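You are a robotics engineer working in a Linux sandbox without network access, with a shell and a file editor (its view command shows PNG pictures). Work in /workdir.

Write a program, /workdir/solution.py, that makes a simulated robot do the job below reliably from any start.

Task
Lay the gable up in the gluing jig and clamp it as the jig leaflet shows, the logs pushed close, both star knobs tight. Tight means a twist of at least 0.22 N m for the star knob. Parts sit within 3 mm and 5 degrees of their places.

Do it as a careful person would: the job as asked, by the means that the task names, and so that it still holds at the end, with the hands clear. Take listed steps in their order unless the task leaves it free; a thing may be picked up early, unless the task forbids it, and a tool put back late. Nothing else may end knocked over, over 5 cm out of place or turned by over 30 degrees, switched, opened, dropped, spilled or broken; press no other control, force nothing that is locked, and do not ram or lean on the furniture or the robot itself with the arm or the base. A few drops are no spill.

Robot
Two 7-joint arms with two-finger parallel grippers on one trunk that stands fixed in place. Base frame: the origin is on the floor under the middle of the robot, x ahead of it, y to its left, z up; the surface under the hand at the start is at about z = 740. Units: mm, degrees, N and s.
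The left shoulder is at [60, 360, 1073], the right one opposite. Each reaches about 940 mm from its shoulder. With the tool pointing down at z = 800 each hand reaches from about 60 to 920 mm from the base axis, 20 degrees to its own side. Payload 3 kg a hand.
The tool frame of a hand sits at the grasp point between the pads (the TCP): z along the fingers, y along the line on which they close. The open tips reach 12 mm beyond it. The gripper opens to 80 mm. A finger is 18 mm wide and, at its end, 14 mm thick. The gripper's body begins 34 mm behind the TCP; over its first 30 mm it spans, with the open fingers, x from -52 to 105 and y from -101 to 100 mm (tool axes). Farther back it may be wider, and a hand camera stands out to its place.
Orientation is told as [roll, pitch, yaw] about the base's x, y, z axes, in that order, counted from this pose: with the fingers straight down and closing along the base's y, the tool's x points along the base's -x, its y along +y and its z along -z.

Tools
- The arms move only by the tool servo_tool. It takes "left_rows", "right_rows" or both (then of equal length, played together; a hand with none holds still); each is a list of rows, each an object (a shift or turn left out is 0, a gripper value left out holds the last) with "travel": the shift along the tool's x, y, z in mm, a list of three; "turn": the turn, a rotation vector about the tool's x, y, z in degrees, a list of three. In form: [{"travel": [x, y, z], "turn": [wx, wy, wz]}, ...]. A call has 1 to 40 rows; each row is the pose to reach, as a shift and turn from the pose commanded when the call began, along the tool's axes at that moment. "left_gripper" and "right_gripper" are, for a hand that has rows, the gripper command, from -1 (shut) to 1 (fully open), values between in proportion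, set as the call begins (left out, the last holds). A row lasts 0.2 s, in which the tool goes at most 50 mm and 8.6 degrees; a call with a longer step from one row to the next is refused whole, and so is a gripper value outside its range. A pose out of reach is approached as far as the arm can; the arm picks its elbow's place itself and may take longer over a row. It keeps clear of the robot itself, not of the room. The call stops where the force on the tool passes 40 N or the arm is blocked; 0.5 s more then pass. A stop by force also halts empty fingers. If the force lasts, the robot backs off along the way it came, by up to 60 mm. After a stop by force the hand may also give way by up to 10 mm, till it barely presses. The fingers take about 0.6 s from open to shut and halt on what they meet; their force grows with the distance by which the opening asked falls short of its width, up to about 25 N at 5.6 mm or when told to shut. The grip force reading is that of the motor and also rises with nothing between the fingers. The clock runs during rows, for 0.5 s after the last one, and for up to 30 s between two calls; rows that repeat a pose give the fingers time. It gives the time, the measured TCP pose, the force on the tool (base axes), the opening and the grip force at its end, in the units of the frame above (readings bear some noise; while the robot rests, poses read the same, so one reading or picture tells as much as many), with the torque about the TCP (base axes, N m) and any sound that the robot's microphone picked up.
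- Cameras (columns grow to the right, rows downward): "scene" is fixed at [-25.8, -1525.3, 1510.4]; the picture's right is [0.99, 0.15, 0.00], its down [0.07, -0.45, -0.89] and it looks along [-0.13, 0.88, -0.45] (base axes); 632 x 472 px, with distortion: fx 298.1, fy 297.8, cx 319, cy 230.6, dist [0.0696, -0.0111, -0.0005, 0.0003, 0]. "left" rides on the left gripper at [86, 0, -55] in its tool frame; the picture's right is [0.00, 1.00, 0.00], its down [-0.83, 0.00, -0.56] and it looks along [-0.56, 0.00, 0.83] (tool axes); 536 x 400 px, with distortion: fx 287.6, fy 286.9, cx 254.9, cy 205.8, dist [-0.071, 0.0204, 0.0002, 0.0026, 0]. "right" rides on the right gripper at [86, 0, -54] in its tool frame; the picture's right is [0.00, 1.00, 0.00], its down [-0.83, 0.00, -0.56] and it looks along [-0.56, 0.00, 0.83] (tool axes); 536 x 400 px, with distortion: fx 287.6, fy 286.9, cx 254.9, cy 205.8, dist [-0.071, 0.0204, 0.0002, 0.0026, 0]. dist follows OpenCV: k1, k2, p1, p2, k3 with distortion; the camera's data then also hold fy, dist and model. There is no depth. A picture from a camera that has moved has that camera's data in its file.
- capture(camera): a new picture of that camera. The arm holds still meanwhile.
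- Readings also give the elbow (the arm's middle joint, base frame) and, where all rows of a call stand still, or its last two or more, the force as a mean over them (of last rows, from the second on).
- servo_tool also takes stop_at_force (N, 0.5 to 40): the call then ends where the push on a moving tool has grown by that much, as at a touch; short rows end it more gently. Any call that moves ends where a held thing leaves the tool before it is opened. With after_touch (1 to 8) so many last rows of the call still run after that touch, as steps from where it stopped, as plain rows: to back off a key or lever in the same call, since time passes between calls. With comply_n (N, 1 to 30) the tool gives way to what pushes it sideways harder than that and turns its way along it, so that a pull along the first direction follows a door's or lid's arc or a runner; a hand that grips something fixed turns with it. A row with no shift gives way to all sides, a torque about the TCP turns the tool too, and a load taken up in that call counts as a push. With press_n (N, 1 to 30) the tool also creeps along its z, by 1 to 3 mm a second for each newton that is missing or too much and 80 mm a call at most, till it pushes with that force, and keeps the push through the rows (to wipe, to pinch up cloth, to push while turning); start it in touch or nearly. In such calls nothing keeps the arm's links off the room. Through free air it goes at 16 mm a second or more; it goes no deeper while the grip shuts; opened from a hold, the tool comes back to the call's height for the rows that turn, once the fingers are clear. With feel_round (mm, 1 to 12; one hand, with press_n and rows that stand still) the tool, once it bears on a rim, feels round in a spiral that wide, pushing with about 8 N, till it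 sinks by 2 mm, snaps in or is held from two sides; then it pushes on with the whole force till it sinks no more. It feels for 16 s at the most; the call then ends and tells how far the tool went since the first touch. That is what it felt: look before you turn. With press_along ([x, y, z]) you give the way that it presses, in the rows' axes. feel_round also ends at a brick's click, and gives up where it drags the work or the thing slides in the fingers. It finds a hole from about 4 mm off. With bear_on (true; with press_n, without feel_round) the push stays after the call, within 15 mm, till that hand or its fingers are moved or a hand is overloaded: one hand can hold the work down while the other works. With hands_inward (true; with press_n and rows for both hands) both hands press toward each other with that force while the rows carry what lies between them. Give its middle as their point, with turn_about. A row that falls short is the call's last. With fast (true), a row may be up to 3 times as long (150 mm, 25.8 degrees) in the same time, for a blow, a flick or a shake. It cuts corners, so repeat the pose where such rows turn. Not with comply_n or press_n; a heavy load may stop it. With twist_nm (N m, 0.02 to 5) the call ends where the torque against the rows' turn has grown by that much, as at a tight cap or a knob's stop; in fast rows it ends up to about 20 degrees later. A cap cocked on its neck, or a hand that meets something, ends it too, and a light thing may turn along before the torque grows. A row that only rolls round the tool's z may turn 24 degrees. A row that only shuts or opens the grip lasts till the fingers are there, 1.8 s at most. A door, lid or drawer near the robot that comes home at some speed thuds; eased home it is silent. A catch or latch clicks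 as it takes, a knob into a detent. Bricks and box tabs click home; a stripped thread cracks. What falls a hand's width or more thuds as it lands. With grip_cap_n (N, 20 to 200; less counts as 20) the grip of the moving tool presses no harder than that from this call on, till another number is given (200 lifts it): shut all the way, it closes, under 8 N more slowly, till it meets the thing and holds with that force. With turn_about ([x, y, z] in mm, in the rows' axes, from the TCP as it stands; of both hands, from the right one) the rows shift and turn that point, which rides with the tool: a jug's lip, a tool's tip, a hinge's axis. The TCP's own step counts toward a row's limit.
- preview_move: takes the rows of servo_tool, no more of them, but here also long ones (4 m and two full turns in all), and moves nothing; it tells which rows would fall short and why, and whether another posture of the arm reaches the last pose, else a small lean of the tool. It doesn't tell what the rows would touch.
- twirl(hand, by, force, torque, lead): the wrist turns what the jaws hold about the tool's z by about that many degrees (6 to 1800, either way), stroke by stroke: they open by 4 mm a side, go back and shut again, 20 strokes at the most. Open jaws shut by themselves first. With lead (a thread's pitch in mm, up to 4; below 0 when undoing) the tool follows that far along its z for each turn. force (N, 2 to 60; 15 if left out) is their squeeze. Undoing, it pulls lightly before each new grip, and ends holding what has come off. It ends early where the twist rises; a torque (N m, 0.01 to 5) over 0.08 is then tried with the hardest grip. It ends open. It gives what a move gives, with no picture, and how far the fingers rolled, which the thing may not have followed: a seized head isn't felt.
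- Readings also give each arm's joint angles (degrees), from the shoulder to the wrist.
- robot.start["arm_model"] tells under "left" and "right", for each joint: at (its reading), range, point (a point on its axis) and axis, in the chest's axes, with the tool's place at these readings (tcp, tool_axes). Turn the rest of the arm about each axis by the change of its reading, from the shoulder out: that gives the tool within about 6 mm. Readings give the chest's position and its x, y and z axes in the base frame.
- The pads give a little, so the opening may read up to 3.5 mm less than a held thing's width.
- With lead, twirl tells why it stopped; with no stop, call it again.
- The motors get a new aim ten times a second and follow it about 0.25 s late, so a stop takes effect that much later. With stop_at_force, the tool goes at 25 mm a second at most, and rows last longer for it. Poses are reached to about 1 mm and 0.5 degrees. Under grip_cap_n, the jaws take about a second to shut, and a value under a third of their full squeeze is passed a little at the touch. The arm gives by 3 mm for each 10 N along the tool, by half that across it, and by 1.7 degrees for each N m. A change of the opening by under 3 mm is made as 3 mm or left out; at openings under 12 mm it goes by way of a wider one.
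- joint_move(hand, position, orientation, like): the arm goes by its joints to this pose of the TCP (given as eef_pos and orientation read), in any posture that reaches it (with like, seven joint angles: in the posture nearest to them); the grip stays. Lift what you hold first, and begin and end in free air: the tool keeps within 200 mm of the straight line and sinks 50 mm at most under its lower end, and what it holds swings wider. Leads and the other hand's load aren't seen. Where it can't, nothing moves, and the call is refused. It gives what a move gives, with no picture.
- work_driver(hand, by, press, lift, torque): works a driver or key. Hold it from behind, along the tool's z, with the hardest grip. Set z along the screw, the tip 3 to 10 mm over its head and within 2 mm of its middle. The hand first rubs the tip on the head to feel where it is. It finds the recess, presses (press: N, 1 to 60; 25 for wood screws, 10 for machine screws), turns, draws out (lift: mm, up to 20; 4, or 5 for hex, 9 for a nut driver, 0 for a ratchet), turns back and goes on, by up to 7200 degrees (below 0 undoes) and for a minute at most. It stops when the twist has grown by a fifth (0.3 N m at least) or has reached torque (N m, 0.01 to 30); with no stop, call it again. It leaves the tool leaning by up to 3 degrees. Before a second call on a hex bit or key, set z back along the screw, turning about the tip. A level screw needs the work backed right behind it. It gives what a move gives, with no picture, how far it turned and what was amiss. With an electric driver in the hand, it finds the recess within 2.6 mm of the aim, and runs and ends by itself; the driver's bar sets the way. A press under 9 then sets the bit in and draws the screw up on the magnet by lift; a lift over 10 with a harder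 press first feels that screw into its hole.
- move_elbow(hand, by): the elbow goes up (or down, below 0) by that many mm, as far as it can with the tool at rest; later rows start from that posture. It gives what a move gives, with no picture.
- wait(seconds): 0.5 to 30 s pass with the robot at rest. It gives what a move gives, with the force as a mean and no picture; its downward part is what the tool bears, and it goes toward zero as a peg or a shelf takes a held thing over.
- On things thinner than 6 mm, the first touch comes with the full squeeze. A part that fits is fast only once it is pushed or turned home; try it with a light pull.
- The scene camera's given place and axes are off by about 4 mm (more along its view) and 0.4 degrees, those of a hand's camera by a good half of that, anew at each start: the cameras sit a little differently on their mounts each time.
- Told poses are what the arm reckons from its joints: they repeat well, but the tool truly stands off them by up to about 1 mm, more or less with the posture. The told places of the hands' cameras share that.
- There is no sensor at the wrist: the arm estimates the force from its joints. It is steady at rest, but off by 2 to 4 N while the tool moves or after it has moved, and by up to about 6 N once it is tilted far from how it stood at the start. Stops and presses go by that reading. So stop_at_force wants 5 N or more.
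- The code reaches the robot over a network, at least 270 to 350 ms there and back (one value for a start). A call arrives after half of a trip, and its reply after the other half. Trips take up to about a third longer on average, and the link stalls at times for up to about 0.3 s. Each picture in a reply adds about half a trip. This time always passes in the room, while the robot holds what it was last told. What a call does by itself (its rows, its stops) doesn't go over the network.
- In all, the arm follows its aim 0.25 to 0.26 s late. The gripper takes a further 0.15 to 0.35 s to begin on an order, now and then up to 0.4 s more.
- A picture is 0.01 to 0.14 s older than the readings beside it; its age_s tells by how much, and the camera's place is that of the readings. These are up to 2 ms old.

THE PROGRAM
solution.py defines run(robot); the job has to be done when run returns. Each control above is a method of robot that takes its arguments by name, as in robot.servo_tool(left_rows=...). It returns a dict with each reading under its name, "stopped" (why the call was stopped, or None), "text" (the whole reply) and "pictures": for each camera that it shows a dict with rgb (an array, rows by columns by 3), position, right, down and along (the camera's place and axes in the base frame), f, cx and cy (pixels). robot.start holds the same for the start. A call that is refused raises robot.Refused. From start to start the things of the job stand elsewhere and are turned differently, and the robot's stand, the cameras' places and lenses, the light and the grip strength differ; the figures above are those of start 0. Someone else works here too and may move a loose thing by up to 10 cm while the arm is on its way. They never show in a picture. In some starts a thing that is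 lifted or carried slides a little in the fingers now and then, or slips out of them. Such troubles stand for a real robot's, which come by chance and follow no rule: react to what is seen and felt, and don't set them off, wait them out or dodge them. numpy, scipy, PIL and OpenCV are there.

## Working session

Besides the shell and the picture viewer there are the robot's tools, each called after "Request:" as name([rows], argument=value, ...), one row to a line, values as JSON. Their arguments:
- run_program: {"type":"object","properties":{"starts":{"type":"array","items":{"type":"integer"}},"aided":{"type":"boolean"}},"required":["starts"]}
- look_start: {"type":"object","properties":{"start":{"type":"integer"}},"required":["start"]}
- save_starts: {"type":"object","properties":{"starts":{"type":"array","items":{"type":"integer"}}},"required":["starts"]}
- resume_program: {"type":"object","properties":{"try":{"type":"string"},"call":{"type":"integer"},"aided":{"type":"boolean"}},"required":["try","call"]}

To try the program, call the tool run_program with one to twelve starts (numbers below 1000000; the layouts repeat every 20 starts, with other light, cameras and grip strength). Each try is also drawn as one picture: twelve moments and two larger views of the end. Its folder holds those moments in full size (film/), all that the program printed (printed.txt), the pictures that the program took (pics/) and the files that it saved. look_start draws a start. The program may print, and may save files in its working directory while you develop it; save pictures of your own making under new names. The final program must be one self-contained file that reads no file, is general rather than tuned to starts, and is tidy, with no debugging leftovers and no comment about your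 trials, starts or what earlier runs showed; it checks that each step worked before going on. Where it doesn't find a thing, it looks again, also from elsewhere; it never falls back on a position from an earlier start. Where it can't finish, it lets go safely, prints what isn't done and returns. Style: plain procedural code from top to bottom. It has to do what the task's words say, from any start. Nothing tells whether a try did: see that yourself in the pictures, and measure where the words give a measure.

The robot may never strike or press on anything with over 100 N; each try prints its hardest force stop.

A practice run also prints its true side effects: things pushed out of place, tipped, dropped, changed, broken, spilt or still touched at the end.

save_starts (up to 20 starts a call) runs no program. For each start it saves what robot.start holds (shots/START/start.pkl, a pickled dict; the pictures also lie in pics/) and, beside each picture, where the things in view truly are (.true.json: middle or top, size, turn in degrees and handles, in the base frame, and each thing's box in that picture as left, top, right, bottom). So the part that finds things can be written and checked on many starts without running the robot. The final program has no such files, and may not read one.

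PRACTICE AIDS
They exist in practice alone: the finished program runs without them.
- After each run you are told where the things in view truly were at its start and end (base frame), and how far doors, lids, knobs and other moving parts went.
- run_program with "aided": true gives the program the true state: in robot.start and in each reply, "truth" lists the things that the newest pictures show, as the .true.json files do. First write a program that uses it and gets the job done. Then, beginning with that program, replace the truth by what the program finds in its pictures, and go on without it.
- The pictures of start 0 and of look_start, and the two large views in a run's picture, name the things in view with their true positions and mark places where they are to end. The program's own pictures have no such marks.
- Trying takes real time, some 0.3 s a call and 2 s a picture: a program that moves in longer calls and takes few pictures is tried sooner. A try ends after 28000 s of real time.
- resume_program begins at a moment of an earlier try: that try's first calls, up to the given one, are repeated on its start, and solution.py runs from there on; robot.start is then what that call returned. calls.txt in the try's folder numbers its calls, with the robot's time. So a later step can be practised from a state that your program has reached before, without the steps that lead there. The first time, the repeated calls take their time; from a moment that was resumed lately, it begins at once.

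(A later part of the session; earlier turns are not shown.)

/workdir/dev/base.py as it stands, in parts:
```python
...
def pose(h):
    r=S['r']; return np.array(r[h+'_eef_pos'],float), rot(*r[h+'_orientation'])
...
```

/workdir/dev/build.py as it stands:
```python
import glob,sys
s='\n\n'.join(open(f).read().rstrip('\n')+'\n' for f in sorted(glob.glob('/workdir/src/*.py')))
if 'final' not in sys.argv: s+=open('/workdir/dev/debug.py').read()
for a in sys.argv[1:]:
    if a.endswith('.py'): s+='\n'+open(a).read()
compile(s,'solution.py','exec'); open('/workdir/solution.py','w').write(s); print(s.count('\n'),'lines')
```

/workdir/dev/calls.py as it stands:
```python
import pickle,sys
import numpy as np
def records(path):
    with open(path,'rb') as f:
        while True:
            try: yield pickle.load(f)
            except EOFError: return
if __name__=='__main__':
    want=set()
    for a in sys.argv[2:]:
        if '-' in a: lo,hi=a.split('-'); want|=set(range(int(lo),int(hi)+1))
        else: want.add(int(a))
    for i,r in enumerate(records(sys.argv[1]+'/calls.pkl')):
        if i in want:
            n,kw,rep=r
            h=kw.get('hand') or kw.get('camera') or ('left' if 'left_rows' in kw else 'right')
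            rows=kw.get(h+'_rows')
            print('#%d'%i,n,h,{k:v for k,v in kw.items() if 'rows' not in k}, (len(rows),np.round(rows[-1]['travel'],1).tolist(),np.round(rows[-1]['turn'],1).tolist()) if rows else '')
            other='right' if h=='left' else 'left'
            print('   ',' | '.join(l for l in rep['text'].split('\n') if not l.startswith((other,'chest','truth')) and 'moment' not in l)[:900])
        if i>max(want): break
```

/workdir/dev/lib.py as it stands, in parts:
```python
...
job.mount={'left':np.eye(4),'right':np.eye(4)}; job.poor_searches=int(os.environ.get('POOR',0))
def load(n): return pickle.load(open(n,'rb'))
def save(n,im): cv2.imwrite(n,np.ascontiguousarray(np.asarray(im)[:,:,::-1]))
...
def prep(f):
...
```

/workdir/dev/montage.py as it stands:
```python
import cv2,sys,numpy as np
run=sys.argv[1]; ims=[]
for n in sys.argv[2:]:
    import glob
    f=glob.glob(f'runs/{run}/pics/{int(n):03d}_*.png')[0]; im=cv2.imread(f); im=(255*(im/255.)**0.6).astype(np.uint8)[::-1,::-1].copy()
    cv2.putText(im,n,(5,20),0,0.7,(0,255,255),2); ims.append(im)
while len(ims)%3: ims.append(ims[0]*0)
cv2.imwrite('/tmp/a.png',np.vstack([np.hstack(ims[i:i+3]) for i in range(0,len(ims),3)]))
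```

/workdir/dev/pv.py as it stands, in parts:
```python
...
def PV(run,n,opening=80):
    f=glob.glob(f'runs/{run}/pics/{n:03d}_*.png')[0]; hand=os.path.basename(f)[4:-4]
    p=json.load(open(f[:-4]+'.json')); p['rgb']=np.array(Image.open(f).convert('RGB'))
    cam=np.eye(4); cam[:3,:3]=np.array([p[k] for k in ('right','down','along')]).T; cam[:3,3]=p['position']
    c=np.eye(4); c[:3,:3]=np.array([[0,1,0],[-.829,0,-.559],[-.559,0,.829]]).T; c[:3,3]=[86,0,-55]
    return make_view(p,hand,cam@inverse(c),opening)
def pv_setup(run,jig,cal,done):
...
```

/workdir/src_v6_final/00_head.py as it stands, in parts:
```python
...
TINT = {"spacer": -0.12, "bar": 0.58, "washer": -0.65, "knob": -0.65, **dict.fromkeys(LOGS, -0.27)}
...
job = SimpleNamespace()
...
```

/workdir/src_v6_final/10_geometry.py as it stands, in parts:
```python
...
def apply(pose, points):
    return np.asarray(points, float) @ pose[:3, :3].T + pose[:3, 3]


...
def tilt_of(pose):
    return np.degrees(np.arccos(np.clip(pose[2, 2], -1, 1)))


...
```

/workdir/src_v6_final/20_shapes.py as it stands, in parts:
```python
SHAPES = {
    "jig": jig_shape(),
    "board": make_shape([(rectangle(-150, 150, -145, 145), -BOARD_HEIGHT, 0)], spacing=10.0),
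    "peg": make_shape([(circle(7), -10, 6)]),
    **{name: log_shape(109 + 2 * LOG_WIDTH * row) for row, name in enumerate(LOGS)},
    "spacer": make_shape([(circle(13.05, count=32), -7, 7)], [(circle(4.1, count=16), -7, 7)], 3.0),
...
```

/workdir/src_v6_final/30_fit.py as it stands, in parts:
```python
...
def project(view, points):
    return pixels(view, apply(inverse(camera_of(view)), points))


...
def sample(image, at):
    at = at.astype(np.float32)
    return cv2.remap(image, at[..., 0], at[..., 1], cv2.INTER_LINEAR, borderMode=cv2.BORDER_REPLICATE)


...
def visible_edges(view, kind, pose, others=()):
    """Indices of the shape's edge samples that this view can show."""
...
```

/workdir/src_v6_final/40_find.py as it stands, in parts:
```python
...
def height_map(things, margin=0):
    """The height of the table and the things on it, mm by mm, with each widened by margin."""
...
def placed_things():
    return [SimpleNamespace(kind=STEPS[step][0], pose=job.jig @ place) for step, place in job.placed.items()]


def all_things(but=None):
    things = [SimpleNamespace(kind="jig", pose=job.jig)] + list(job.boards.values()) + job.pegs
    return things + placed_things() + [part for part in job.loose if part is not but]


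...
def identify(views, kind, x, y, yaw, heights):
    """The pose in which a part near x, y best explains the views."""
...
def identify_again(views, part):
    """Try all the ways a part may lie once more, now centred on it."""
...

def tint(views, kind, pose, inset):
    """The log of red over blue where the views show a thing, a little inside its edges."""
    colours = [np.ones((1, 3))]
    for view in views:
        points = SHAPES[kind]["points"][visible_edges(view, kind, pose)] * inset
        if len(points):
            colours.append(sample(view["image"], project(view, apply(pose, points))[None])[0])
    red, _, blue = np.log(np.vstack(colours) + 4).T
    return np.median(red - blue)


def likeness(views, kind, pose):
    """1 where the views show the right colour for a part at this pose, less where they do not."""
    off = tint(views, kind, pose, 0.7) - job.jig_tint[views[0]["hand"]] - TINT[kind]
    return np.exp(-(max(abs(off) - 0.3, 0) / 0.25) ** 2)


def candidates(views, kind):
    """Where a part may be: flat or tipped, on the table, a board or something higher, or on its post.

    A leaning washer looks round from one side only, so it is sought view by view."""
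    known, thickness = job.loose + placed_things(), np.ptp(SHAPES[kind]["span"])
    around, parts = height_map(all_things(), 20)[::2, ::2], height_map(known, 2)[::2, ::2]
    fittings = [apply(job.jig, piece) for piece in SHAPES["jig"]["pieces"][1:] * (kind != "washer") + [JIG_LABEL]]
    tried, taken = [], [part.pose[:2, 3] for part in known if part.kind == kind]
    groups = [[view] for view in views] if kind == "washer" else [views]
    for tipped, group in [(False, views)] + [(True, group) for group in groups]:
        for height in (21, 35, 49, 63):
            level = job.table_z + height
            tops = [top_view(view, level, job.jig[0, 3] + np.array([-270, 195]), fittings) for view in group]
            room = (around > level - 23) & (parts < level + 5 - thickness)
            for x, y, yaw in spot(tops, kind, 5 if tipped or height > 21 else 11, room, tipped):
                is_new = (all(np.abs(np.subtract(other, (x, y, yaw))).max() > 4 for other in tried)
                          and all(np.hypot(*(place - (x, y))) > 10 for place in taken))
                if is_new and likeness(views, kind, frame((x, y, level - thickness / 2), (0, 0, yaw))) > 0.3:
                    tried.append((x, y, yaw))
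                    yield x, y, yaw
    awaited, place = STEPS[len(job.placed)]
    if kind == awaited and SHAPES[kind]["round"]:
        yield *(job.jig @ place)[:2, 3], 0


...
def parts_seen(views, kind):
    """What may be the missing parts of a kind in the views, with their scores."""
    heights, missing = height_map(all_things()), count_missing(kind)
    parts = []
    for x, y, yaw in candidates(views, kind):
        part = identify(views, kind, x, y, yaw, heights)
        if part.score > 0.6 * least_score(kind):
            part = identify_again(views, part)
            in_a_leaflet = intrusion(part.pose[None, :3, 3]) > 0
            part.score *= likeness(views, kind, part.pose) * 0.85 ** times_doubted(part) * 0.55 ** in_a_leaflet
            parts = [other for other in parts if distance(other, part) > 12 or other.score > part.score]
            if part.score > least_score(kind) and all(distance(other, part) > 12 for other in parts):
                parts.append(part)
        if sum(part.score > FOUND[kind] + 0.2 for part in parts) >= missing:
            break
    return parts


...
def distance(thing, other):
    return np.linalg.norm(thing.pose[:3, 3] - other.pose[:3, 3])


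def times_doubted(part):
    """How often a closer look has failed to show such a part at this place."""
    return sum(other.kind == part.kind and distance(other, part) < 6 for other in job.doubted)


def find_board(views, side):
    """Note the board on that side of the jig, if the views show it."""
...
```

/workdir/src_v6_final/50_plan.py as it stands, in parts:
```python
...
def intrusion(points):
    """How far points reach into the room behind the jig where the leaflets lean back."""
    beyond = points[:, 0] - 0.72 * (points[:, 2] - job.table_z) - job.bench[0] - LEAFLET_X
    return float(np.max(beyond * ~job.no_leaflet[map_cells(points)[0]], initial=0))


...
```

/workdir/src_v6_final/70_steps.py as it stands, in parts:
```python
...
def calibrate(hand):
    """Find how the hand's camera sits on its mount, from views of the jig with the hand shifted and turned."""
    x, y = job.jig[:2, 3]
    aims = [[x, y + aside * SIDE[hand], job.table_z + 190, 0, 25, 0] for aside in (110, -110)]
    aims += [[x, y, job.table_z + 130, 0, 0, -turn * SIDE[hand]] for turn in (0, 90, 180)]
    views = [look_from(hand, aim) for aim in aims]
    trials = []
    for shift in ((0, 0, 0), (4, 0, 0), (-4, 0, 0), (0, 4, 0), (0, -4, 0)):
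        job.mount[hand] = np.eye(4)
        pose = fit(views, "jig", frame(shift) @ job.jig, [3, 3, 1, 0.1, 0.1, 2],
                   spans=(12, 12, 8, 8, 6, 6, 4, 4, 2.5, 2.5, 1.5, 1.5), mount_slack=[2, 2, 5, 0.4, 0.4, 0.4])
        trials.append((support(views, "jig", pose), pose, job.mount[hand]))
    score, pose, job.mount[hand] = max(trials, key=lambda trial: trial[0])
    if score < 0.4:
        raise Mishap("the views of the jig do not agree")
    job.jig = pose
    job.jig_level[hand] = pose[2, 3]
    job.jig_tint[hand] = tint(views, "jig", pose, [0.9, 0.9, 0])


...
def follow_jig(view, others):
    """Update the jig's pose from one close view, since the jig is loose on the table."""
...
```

View /tmp/a.png

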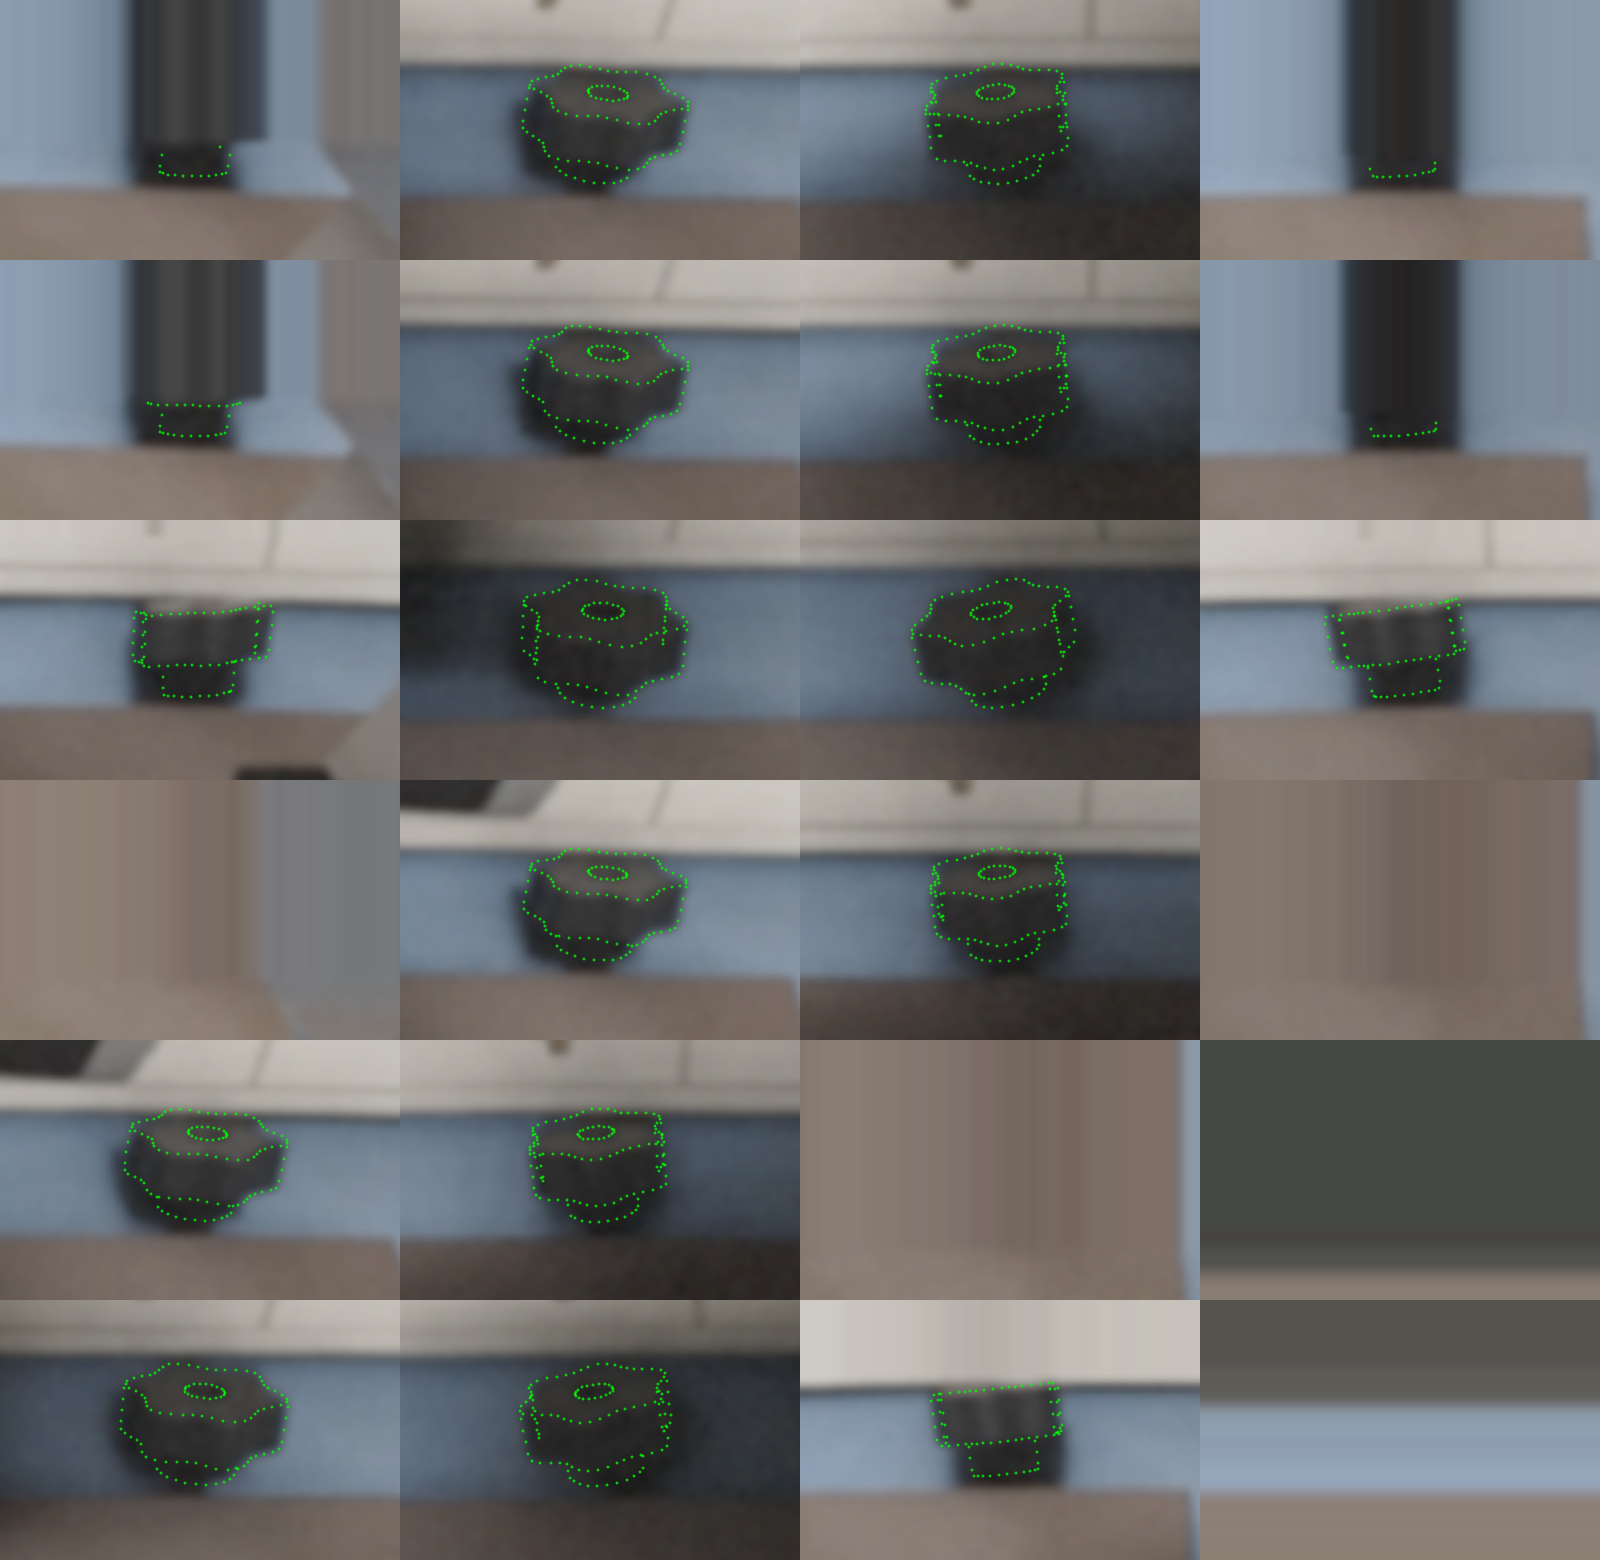

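```bash
cd /workdir && cat > /tmp/feat.py <<'E'
def inner(view,kind,pose):
    pts=SHAPES[kind]['points'][visible_edges(view,kind,pose)]
    if not len(pts): return np.zeros((0,3))
    pts=np.vstack([pts*s for s in (0.8,0.55)])
    return np.log(sample(view['image'],project(view,apply(pose,pts))[None])[0]+4)
def outer(view,kind,pose):
    pts=SHAPES[kind]['points'][visible_edges(view,kind,pose)]
    if not len(pts): return np.zeros((0,3))
    c=project(view,pose[:3,3]); u=project(view,apply(pose,SHAPES[kind]['corners'])); h=cv2.convexHull(u.astype(np.float32))[:,0]
    return np.log(sample(view['image'],(c+(h-c)*1.35)[None])[0]+4)
def feats(views,p):
    I=[inner(v,'knob',p.pose) for v in views]; O=[outer(v,'knob',p.pose) for v in views]
    A=np.vstack(I); t=A[:,0]-A[:,2]-job.jig_tint[views[0]['hand']]
    d=np.concatenate([i[:,0]-np.median(o[:,0]) for i,o in zip(I,O) if len(i)])
    spread=np.mean([np.subtract(*np.percentile(i[:,0],[85,15])) for i in I if len(i)])
    return np.round([np.median(t),np.subtract(*np.percentile(t,[85,15])),np.median(d),np.percentile(d,80),np.median(A[:,0]),spread],2)
def all_knobs(views,floor=0.2):
    heights=height_map(all_things()); out=[]
    for x,y,yaw in candidates(views,'knob'):
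        p=identify(views,'knob',x,y,yaw,heights)
        if p.score>0.16:
            p=identify_again(views,p); p.score*=likeness(views,'knob',p.pose)*0.55**(intrusion(p.pose[None,:3,3])>0)
            if p.score>floor and all(distance(p,o)>8 or p.score>o.score for o in out): out=[o for o in out if distance(p,o)>8]+[p]
    return out
E
cat > /tmp/t303b.py <<'E'
exec(open('dev/pv.py').read()); exec(open('/tmp/feat.py').read())
R='043_start303'
pv_setup(R,(670,-30),{'right':[6,9,11,14,16],'left':[20,23,26,28,31]},11)
follow_jig(PV(R,306),placed_things())
find_board([PV(R,n) for n in (172,174,176,179)],-1); find_board([PV(R,n) for n in (34,36,39,41)],1)
G=[[308,310,312,314],[317,319,321,323],[327,329,331,333],[336,339,341,343],[351,353,356,358],[360,362,364,366],[370,372,374,376],[379,381,383,385],[394,396,398,400],[402,404,406,409],[412,414,416,418],[422,424,426,428],[438,440,442,445]]
for ns in G[int(sys.argv[1])::2]:
    views=[PV(R,n) for n in ns]
    for p in all_knobs(views): print(ns[0],'TRUE ' if np.hypot(*(p.pose[:2,3]-[816,-426]))<8 else 'false',p.pose[:3,3].astype(int),'T%d'%tilt_of(p.pose),'%.2f'%p.score,feats(views,p),flush=True)
E
export OMP_NUM_THREADS=1 OPENBLAS_NUM_THREADS=1; python /tmp/t303b.py 0 > /tmp/o0 & python /tmp/t303b.py 1 > /tmp/o1; wait; sort /tmp/o0 /tmp/o1 | grep -v -E '^(left|right)'
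```

```text
308 TRUE  [ 816 -426  754] T35 0.29 [-0.65  0.12 -0.75 -0.42  3.09  0.51]
308 false [624 -99 787] T50 0.31 [-0.42  0.07  0.05  0.13  5.36  0.12]
327 false [839  -7 753] T42 0.24 [-0.35  0.68 -0.86 -0.25  4.26  1.08]
336 TRUE  [ 814 -425  758] T40 0.23 [-0.68  0.35 -1.17 -0.62  3.13  0.73]
336 false [ 816 -439  755] T39 0.20 [-0.71  0.35 -1.08 -0.48  2.94  0.98]
351 TRUE  [ 815 -426  754] T41 0.31 [-0.65  0.11 -0.82 -0.64  2.99  0.43]
351 false [703 -67 801] T0 0.30 [-0.71  1.09  0.01  0.53  4.66  0.71]
360 false [ 819 -406  754] T30 0.24 [-0.95  0.32 -1.03 -0.43  3.34  1.28]
360 false [616 -36 789] T77 0.21 [-0.3   0.14  0.06  0.24  5.13  0.19]
360 false [744 120 751] T41 0.23 [-1.    0.45 -0.15 -0.09  4.41  0.48]
379 TRUE  [ 815 -429  755] T37 0.28 [-0.67  0.13 -0.91 -0.52  3.11  0.65]
394 TRUE  [ 816 -427  754] T35 0.35 [-0.63  0.12 -0.56 -0.28  3.2   0.72]
394 false [ 766 -662  752] T45 0.34 [-0.78  0.78 -0.74  0.02  3.47  1.  ]
394 false [607 -49 793] T23 0.21 [-0.38  0.12  0.44  0.46  5.5   0.12]
394 false [610 -36 790] T43 0.30 [-0.38  0.08  0.76  0.78  5.49  0.11]
394 false [623 -98 788] T52 0.31 [-0.41  0.07  0.05  0.97  5.38  0.15]
402 false [ 516 -196  760] T0 0.21 [-0.49  0.03 -0.02  0.01  4.4   0.13]
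402 false [ 819 -153  753] T34 0.22 [-0.56  0.49  0.12  0.58  4.54  1.13]
422 TRUE  [ 816 -427  755] T34 0.36 [-0.66  0.13 -0.93 -0.46  3.26  0.86]
422 false [ 706 -186  760] T43 0.39 [-1.01  0.68 -1.17 -0.82  3.43  1.27]
422 false [ 818 -435  750] T38 0.26 [-0.7   0.29 -1.09 -0.53  3.04  0.87]
438 TRUE  [ 816 -426  755] T34 0.33 [-0.63  0.12 -0.61 -0.31  3.18  0.72]
438 false [ 578 -188  764] T47 0.42 [-1.01  0.64 -1.26 -0.63  3.39  0.55]
438 false [722  -9 822] T0 0.29 [-1.02  0.06  0.04  0.06  4.71  0.09]
438 false [732 -11 821] T179 0.35 [-1.04  0.04  0.03  0.07  4.69  0.08]
```

```bash
cd /workdir && cat > /tmp/tk.py <<'E'
exec(open('dev/lib.py').read()); exec(open('/tmp/feat.py').read())
files=sorted(glob.glob('dev/set/*.pkl'))
for f in files[int(sys.argv[1])::2]:
    views,parts,kinds,off=prep(f); heights=height_map(all_things())
    for q in parts:
        if q.kind=='knob' and q.nviews>=1:
            p=identify(views,'knob',*q.centre[:2],0,heights); p=identify_again(views,p)
            if np.linalg.norm(p.pose[:3,3]-q.centre)<5:
                print(os.path.basename(f)[:-4],q.nviews,int(q.tilt),'%.2f'%p.score,*feats(views,p),flush=True)
E
export OMP_NUM_THREADS=1 OPENBLAS_NUM_THREADS=1; timeout 550 python /tmp/tk.py 0 > /tmp/k0 & timeout 550 python /tmp/tk.py 1 > /tmp/k1; wait; cat /tmp/k0 /tmp/k1 > dev/knobfeat.txt; python - <<'E'
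import numpy as np
L=[l.split() for l in open('/workdir/dev/knobfeat.txt')]
A=np.array([[float(x) for x in l[1:]] for l in L]); print(len(A))
np.set_printoptions(suppress=True,precision=2)
for i,n in enumerate('nviews tilt score tint tspread dark dark80 level spread'.split()): print(n,np.percentile(A[:,i],[0,1,5,25,50,75,95,99,100]))
for l,a in zip(L,A):
    if a[4]>0.3 or a[5]>-0.2: print(*l)
E
```

```text
439
nviews [1. 1. 1. 2. 2. 3. 4. 4. 4.]
tilt [  0.   0.   0.   0.   0.   0.  39.  90. 180.]
score [0.28 0.35 0.45 0.59 0.64 0.67 0.72 0.74 0.79]
tint [-0.73 -0.73 -0.72 -0.69 -0.68 -0.65 -0.6  -0.6  -0.5 ]
tspread [0.02 0.02 0.03 0.04 0.05 0.06 0.12 0.18 0.33]
dark [-1.38 -1.01 -0.88 -0.68 -0.61 -0.53 -0.29 -0.07  0.1 ]
dark80 [-0.83 -0.79 -0.62 -0.51 -0.41 -0.2   0.02  0.08  0.33]
level [2.84 2.96 3.13 3.42 3.66 3.85 4.28 4.52 4.7 ]
spread [0.35 0.37 0.47 0.78 0.93 1.06 1.34 1.45 1.6 ]
009_start111_113 2 0 0.61 -0.67 0.03 -0.04 0.02 4.46 1.33
010_start139_289 1 0 0.79 -0.66 0.05 -0.07 0.05 4.53 1.26
016_start179_133 2 0 0.67 -0.71 0.11 -0.08 -0.01 4.44 1.15
016_start179_176 2 0 0.68 -0.71 0.13 -0.09 0.02 4.38 1.13
023_start181_470 2 180 0.62 -0.64 0.05 0.07 0.33 4.29 0.96
023_start182_311 1 0 0.65 -0.67 0.02 0.1 0.13 4.6 1.6
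010_start123_275 2 0 0.66 -0.67 0.05 0.07 0.1 4.7 1.3
010_start123_309 2 0 0.74 -0.67 0.07 -0.19 0.01 4.63 1.18
010_start139_116 2 0 0.66 -0.69 0.1 -0.16 0.05 4.61 1.05
016_start179_149 2 0 0.68 -0.71 0.11 -0.1 0.0 4.39 1.18
016_start179_202 1 0 0.79 -0.66 0.11 -0.16 -0.01 4.11 1.27
023_start182_337 1 0 0.64 -0.66 0.04 -0.16 0.02 4.51 1.22
023_start190_603 3 90 0.28 -0.5 0.33 -1.1 -0.37 3.28 0.65
```

```bash
cd /workdir && cat dev/ed.py && grep -n "tint(" src/*.py && python - <<'E'
import re
p='src/40_find.py'; s=open(p).read()
old=s[s.index('def tint(views'):s.index('def candidates(')]
new='''def tints(views, kind, pose, inset):
    """The logs of red over blue where the views show a thing, a little inside its edges."""
    colours = [np.ones((1, 3))]
    for view in views:
        points = SHAPES[kind]["points"][visible_edges(view, kind, pose)] * inset
        if len(points):
            colours.append(sample(view["image"], project(view, apply(pose, points))[None])[0])
    red, _, blue = np.log(np.vstack(colours) + 4).T
    return red - blue


def likeness(views, kind, pose, closely=False):
    """1 where the views show the right colour for a part at this pose, less where they do not.

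    Looked at closely, a knob also has to have that colour all over."""
    off = tints(views, kind, pose, 0.7) - job.jig_tint[views[0]["hand"]] - TINT[kind]
    evenness = min(0.4 + 0.8 * np.mean(np.abs(off) < 0.17), 1) if closely and kind == "knob" else 1
    return evenness * np.exp(-(max(abs(np.median(off)) - 0.3, 0) / 0.25) ** 2)


'''
s=s.replace(old,new)
old='''            in_a_leaflet = intrusion(part.pose[None, :3, 3]) > 0
            part.score *= likeness(views, kind, part.pose) * 0.85 ** times_doubted(part) * 0.55 ** in_a_leaflet
'''
new='''            in_a_leaflet = intrusion(part.pose[None, :3, 3]) > 0
            part.score *= likeness(views, kind, part.pose, closely=True)
            part.score *= 0.85 ** times_doubted(part) * 0.55 ** in_a_leaflet
'''
assert old in s
s=s.replace(old,new); open(p,'w').write(s)
p='src/70_steps.py'; s=open(p).read()
old='job.jig_tint[hand] = tint(views, "jig", pose, [0.9, 0.9, 0])'; assert old in s
s=s.replace(old,'job.jig_tint[hand] = np.median(tints(views, "jig", pose, [0.9, 0.9, 0]))'); open(p,'w').write(s)
s=open('dev/lib.py').read()
s=s.replace("def load(n):","def tint(*a): return np.median(tints(*a))\ndef load(n):",1); open('dev/lib.py','w').write(s)
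E
sed -i 's/    return np.round(\[np.median(t)/    return np.round([likeness(views,"knob",p.pose,True)\/likeness(views,"knob",p.pose),np.median(t)/' /tmp/feat.py
export OMP_NUM_THREADS=1 OPENBLAS_NUM_THREADS=1; python /tmp/t303b.py 0 > /tmp/o0 & python /tmp/t303b.py 1 > /tmp/o1; wait; sort /tmp/o0 /tmp/o1 | grep -v -E '^(left|right)' | cut -c1-60
```

```text
def sub(f,a,b,n=1):
    f='/workdir/src/'+f if not f.startswith('/') else f
    s=open(f).read(); assert s.count(a)==n,(f,a,s.count(a))
    open(f,'w').write(s.replace(a,b))
def between(f,a,b,new):
    f='/workdir/src/'+f
    s=open(f).read(); i=s.index(a); j=s.index(b,i) if b else len(s)
    open(f,'w').write(s[:i]+new+s[j:])
src/40_find.py:186:def tint(views, kind, pose, inset):
src/40_find.py:199:    off = tint(views, kind, pose, 0.7) - job.jig_tint[views[0]["hand"]] - TINT[kind]
src/70_steps.py:35:    job.jig_tint[hand] = tint(views, "jig", pose, [0.9, 0.9, 0])
308 TRUE  [ 816 -426  754] T35 0.29 [ 1.   -0.65  0.12 -0.75
308 false [624 -99 787] T50 0.31 [ 0.41 -0.42  0.07  0.05  0
327 false [839  -7 753] T42 0.24 [ 0.65 -0.35  0.68 -0.86 -0
336 TRUE  [ 814 -425  758] T40 0.23 [ 0.99 -0.68  0.35 -1.17
336 false [ 816 -439  755] T39 0.20 [ 0.99 -0.71  0.35 -1.08
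351 TRUE  [ 815 -426  754] T41 0.31 [ 1.   -0.65  0.11 -0.82
351 false [703 -67 801] T0 0.30 [ 0.92 -0.71  1.09  0.01  0.
360 false [ 819 -406  754] T30 0.24 [ 0.68 -0.95  0.32 -1.03
360 false [616 -36 789] T77 0.21 [ 0.4  -0.3   0.14  0.06  0
360 false [744 120 751] T41 0.23 [ 0.56 -1.    0.45 -0.15 -0
379 TRUE  [ 815 -429  755] T37 0.28 [ 1.   -0.67  0.13 -0.91
394 TRUE  [ 816 -427  754] T35 0.35 [ 1.   -0.63  0.12 -0.56
394 false [ 766 -662  752] T45 0.34 [ 0.47 -0.78  0.78 -0.74
394 false [607 -49 793] T23 0.21 [ 0.41 -0.38  0.12  0.44  0
394 false [610 -36 790] T43 0.30 [ 0.41 -0.38  0.08  0.76  0
394 false [623 -98 788] T52 0.31 [ 0.41 -0.41  0.07  0.05  0
402 false [ 516 -196  760] T0 0.21 [ 0.95 -0.49  0.03 -0.02 
402 false [ 819 -153  753] T34 0.22 [ 0.83 -0.56  0.49  0.12
422 TRUE  [ 816 -427  755] T34 0.36 [ 1.   -0.66  0.13 -0.93
422 false [ 706 -186  760] T43 0.39 [ 0.44 -1.01  0.68 -1.17
422 false [ 818 -435  750] T38 0.26 [ 0.98 -0.7   0.29 -1.09
438 TRUE  [ 816 -426  755] T34 0.33 [ 1.   -0.63  0.12 -0.61
438 false [ 578 -188  764] T47 0.42 [ 0.48 -1.01  0.64 -1.26
438 false [722  -9 822] T0 0.29 [ 0.43 -1.02  0.06  0.04  0.
438 false [732 -11 821] T179 0.35 [ 0.44 -1.04  0.04  0.03  
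```

```bash
cd /workdir && export OMP_NUM_THREADS=1 OPENBLAS_NUM_THREADS=1; timeout 550 python /tmp/tk.py 0 > /tmp/k0 & timeout 550 python /tmp/tk.py 1 > /tmp/k1; wait; cat /tmp/k0 /tmp/k1 | wc -l; cat /tmp/k0 /tmp/k1 | awk '$5<1'
```

```text
365
016_start163_524 3 90 0.28 0.98 -0.6 0.28 -1.38 -0.81 3.24 0.79
```

```bash
cd /workdir && ls runs/043_start309/pics | grep png | head -45 | tr '\n' ' '; sed -n 55,110p runs/043_start309/calls.txt | tr '\n' ';'
```

```text
000_left.png 000_right.png 000_scene.png 004_right.png 006_right.png 009_right.png 011_right.png 014_right.png 016_right.png 021_left.png 023_left.png 026_left.png 028_left.png 031_left.png 034_left.png 036_left.png 039_left.png 041_left.png 044_left.png 052_left.png 067_left.png 069_left.png 078_left.png 081_left.png 083_left.png 085_left.png 088_left.png 096_left.png 109_left.png 112_left.png 119_left.png 132_left.png 134_left.png 141_left.png 154_left.png 157_right.png 159_right.png 162_right.png 164_right.png 167_right.png 173_right.png 177_right.png 181_right.png 183_right.png 190_right.png 55 128.6 s servo_tool;56 129.8 s servo_tool;57 131.4 s servo_tool;58 134.2 s servo_tool;59 139.0 s servo_tool;60 139.4 s capture;61 141.8 s servo_tool;62 142.1 s capture;63 144.5 s servo_tool;64 144.9 s capture;65 148.1 s servo_tool;66 148.4 s capture;67 163.9 s servo_tool;68 164.3 s capture;69 166.9 s servo_tool;70 168.3 s servo_tool;71 171.3 s servo_tool;72 172.8 s servo_tool;73 174.5 s servo_tool;74 180.3 s servo_tool;75 180.7 s capture;76 183.2 s servo_tool;77 185.8 s servo_tool;78 187.7 s servo_tool;79 189.2 s servo_tool;80 190.6 s servo_tool;81 191.9 s servo_tool;82 193.7 s servo_tool;83 198.0 s servo_tool;84 199.8 s servo_tool;85 203.8 s servo_tool;86 204.2 s capture;87 208.7 s servo_tool;88 209.1 s capture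;89 210.9 s servo_tool;90 213.9 s servo_tool;91 215.4 s servo_tool;92 217.1 s servo_tool;93 220.3 s servo_tool;94 220.6 s capture;95 222.9 s servo_tool;96 225.8 s servo_tool;97 227.7 s servo_tool;98 229.2 s servo_tool;99 230.6 s servo_tool;100 231.9 s servo_tool;101 233.7 s servo_tool;102 238.0 s servo_tool;103 239.8 s servo_tool;104 243.9 s servo_tool;105 244.2 s capture;106 249.6 s servo_tool;107 249.9 s capture;108 251.7 s servo_tool;109 254.8 s servo_tool;110 256.2 s servo_tool;
```

```bash
cd /workdir && python dev/montage.py 043_start309 36 69 78 81 83 85 88 96 109 && cp /tmp/a.png dev/m309.png; sed -n 44,60p runs/043_start309/calls.txt | tr '\n' ';'; cat dev/t_slip.py
```

```text
44 102.9 s servo_tool;45 104.4 s servo_tool;46 105.7 s servo_tool;47 107.5 s servo_tool;48 111.7 s servo_tool;49 113.6 s servo_tool;50 117.6 s servo_tool;51 118.0 s capture;52 123.3 s servo_tool;53 123.7 s capture;54 125.5 s servo_tool;55 128.6 s servo_tool;56 129.8 s servo_tool;57 131.4 s servo_tool;58 134.2 s servo_tool;59 139.0 s servo_tool;60 139.4 s capture;exec(open('dev/lib.py').read())
import re
for f in sorted(glob.glob('runs/0[01][09]_start*/trace.txt')):
    took=None
    for l in open(f):
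        m=re.search(r'TOOK (.*?) (\[.*?\])',l)
        if m: kind=m[1]; t=eval(m[2]); took=frame(t[:3],t[3:]); first=True
        m=re.search(r'#(\d+) held (\[.*?\]) world (\[.*?\]) (\[.*\])',l)
        if m and first:
            first=False
            h,w,tr=eval(m[2]),eval(m[3]),eval(m[4]); H=frame(h[:3],h[3:]); W=frame(w[:3],w[3:]); tool=W@inverse(H)
            if not tr: continue
            c=min(tr,key=lambda t:np.linalg.norm(np.array(t[0])-w[:3]))
            loc=apply(inverse(tool),c[0]); e0=loc-took[:3,3]; e1=loc-H[:3,3]
            if max(np.abs(e0).max(),np.abs(e1).max())>1.9: print(f[5:17],m[1],kind,'true-took',np.round(e0,1),'true-fit',np.round(e1,1),'turn',np.round(Rotation.from_matrix(H[:3,:3]@took[:3,:3].T).as_rotvec(degrees=True),1),'tilt',c[2],round(tilt_of(W)))
```

View /workdir/dev/m309.png

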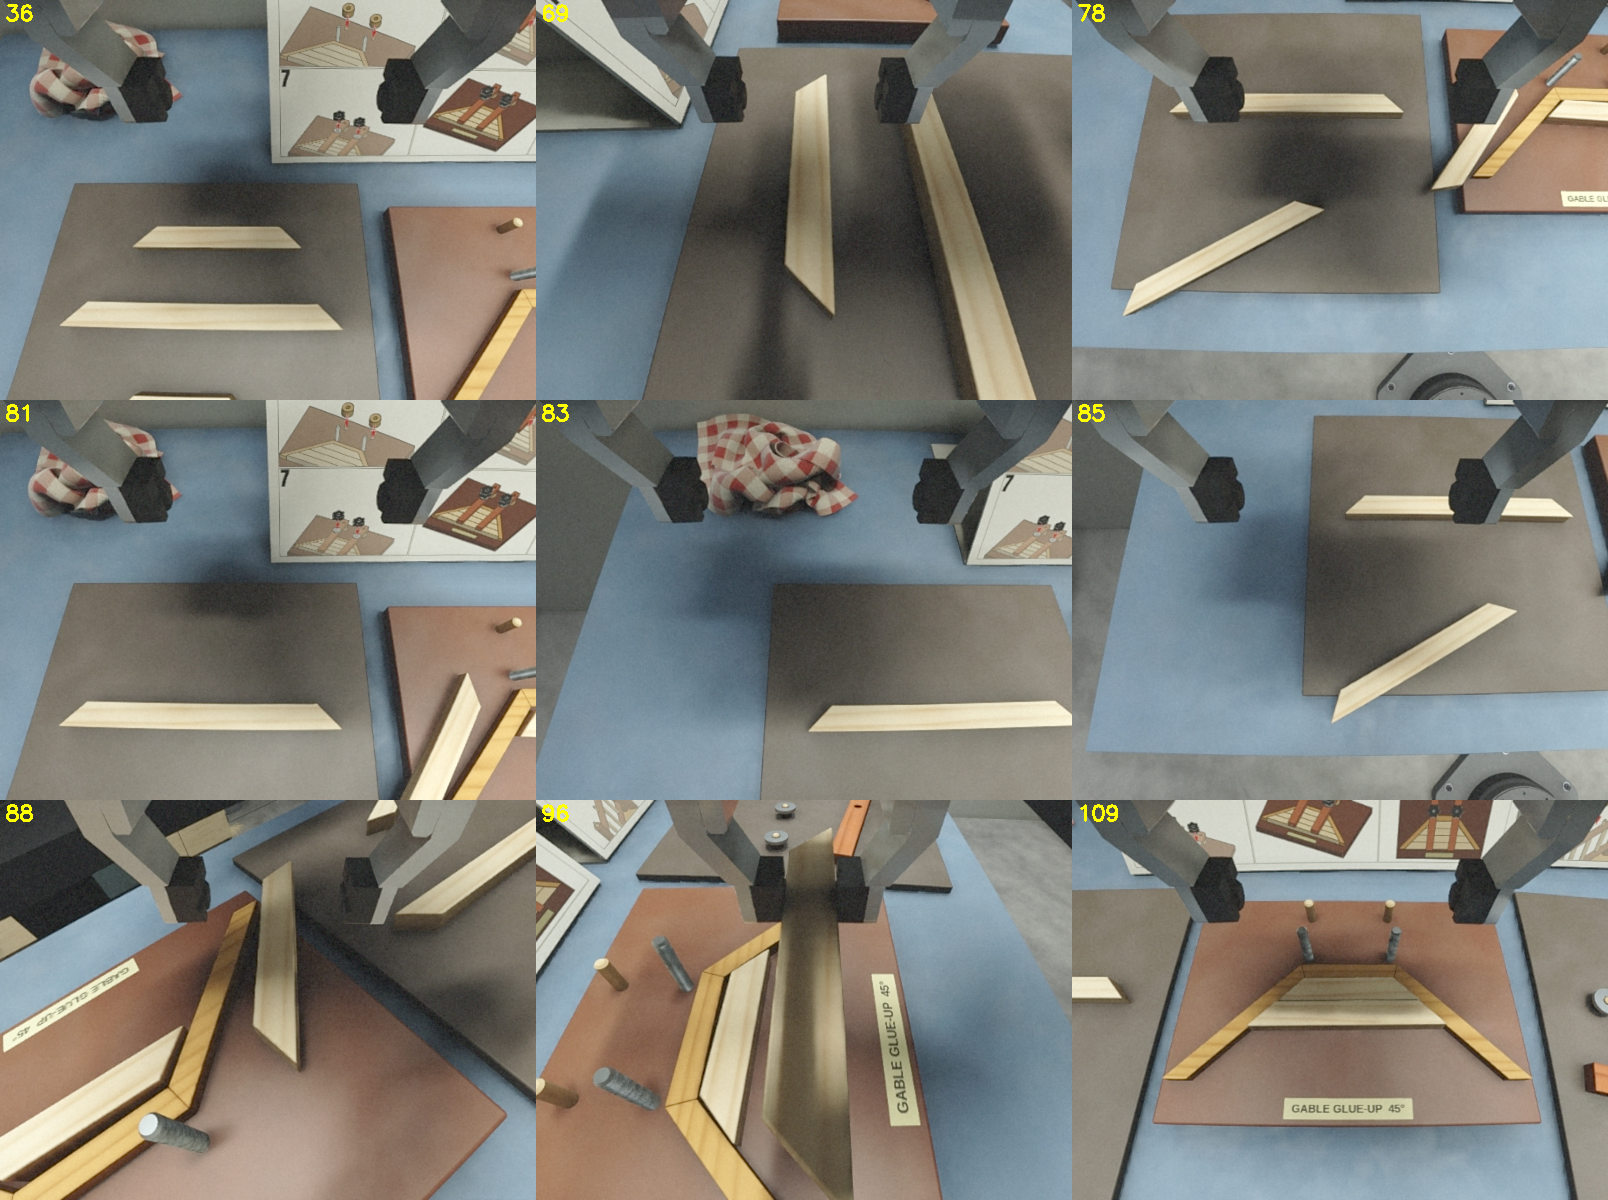

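```bash
cd /workdir && python dev/build.py final && awk 'length>120' solution.py | wc -l && python -m pyflakes solution.py; diff dev/final_v6.py solution.py; cp solution.py dev/final_v7.py; md5sum solution.py
```

```text
1598 lines
0
586,587c586,587
< def tint(views, kind, pose, inset):
<     """The log of red over blue where the views show a thing, a little inside its edges."""
---
> def tints(views, kind, pose, inset):
>     """The logs of red over blue where the views show a thing, a little inside its edges."""
594c594
<     return np.median(red - blue)
---
>     return red - blue
597,600c597,603
< def likeness(views, kind, pose):
<     """1 where the views show the right colour for a part at this pose, less where they do not."""
<     off = tint(views, kind, pose, 0.7) - job.jig_tint[views[0]["hand"]] - TINT[kind]
<     return np.exp(-(max(abs(off) - 0.3, 0) / 0.25) ** 2)
---
> def likeness(views, kind, pose, closely=False):
>     """1 where the views show the right colour for a part at this pose, less where they do not.
> 
>     Looked at closely, a knob also has to have that colour all over."""
>     off = tints(views, kind, pose, 0.7) - job.jig_tint[views[0]["hand"]] - TINT[kind]
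>     evenness = min(0.4 + 0.8 * np.mean(np.abs(off) < 0.17), 1) if closely and kind == "knob" else 1
>     return evenness * np.exp(-(max(abs(np.median(off)) - 0.3, 0) / 0.25) ** 2)
650c653,654
<             part.score *= likeness(views, kind, part.pose) * 0.85 ** times_doubted(part) * 0.55 ** in_a_leaflet
---
>             part.score *= likeness(views, kind, part.pose, closely=True)
>             part.score *= 0.85 ** times_doubted(part) * 0.55 ** in_a_leaflet
1110c1114
<     job.jig_tint[hand] = tint(views, "jig", pose, [0.9, 0.9, 0])
---
>     job.jig_tint[hand] = np.median(tints(views, "jig", pose, [0.9, 0.9, 0]))
d56109b695f6c5254172643714873cb0  solution.py
python3.13: No module named pyflakes
```

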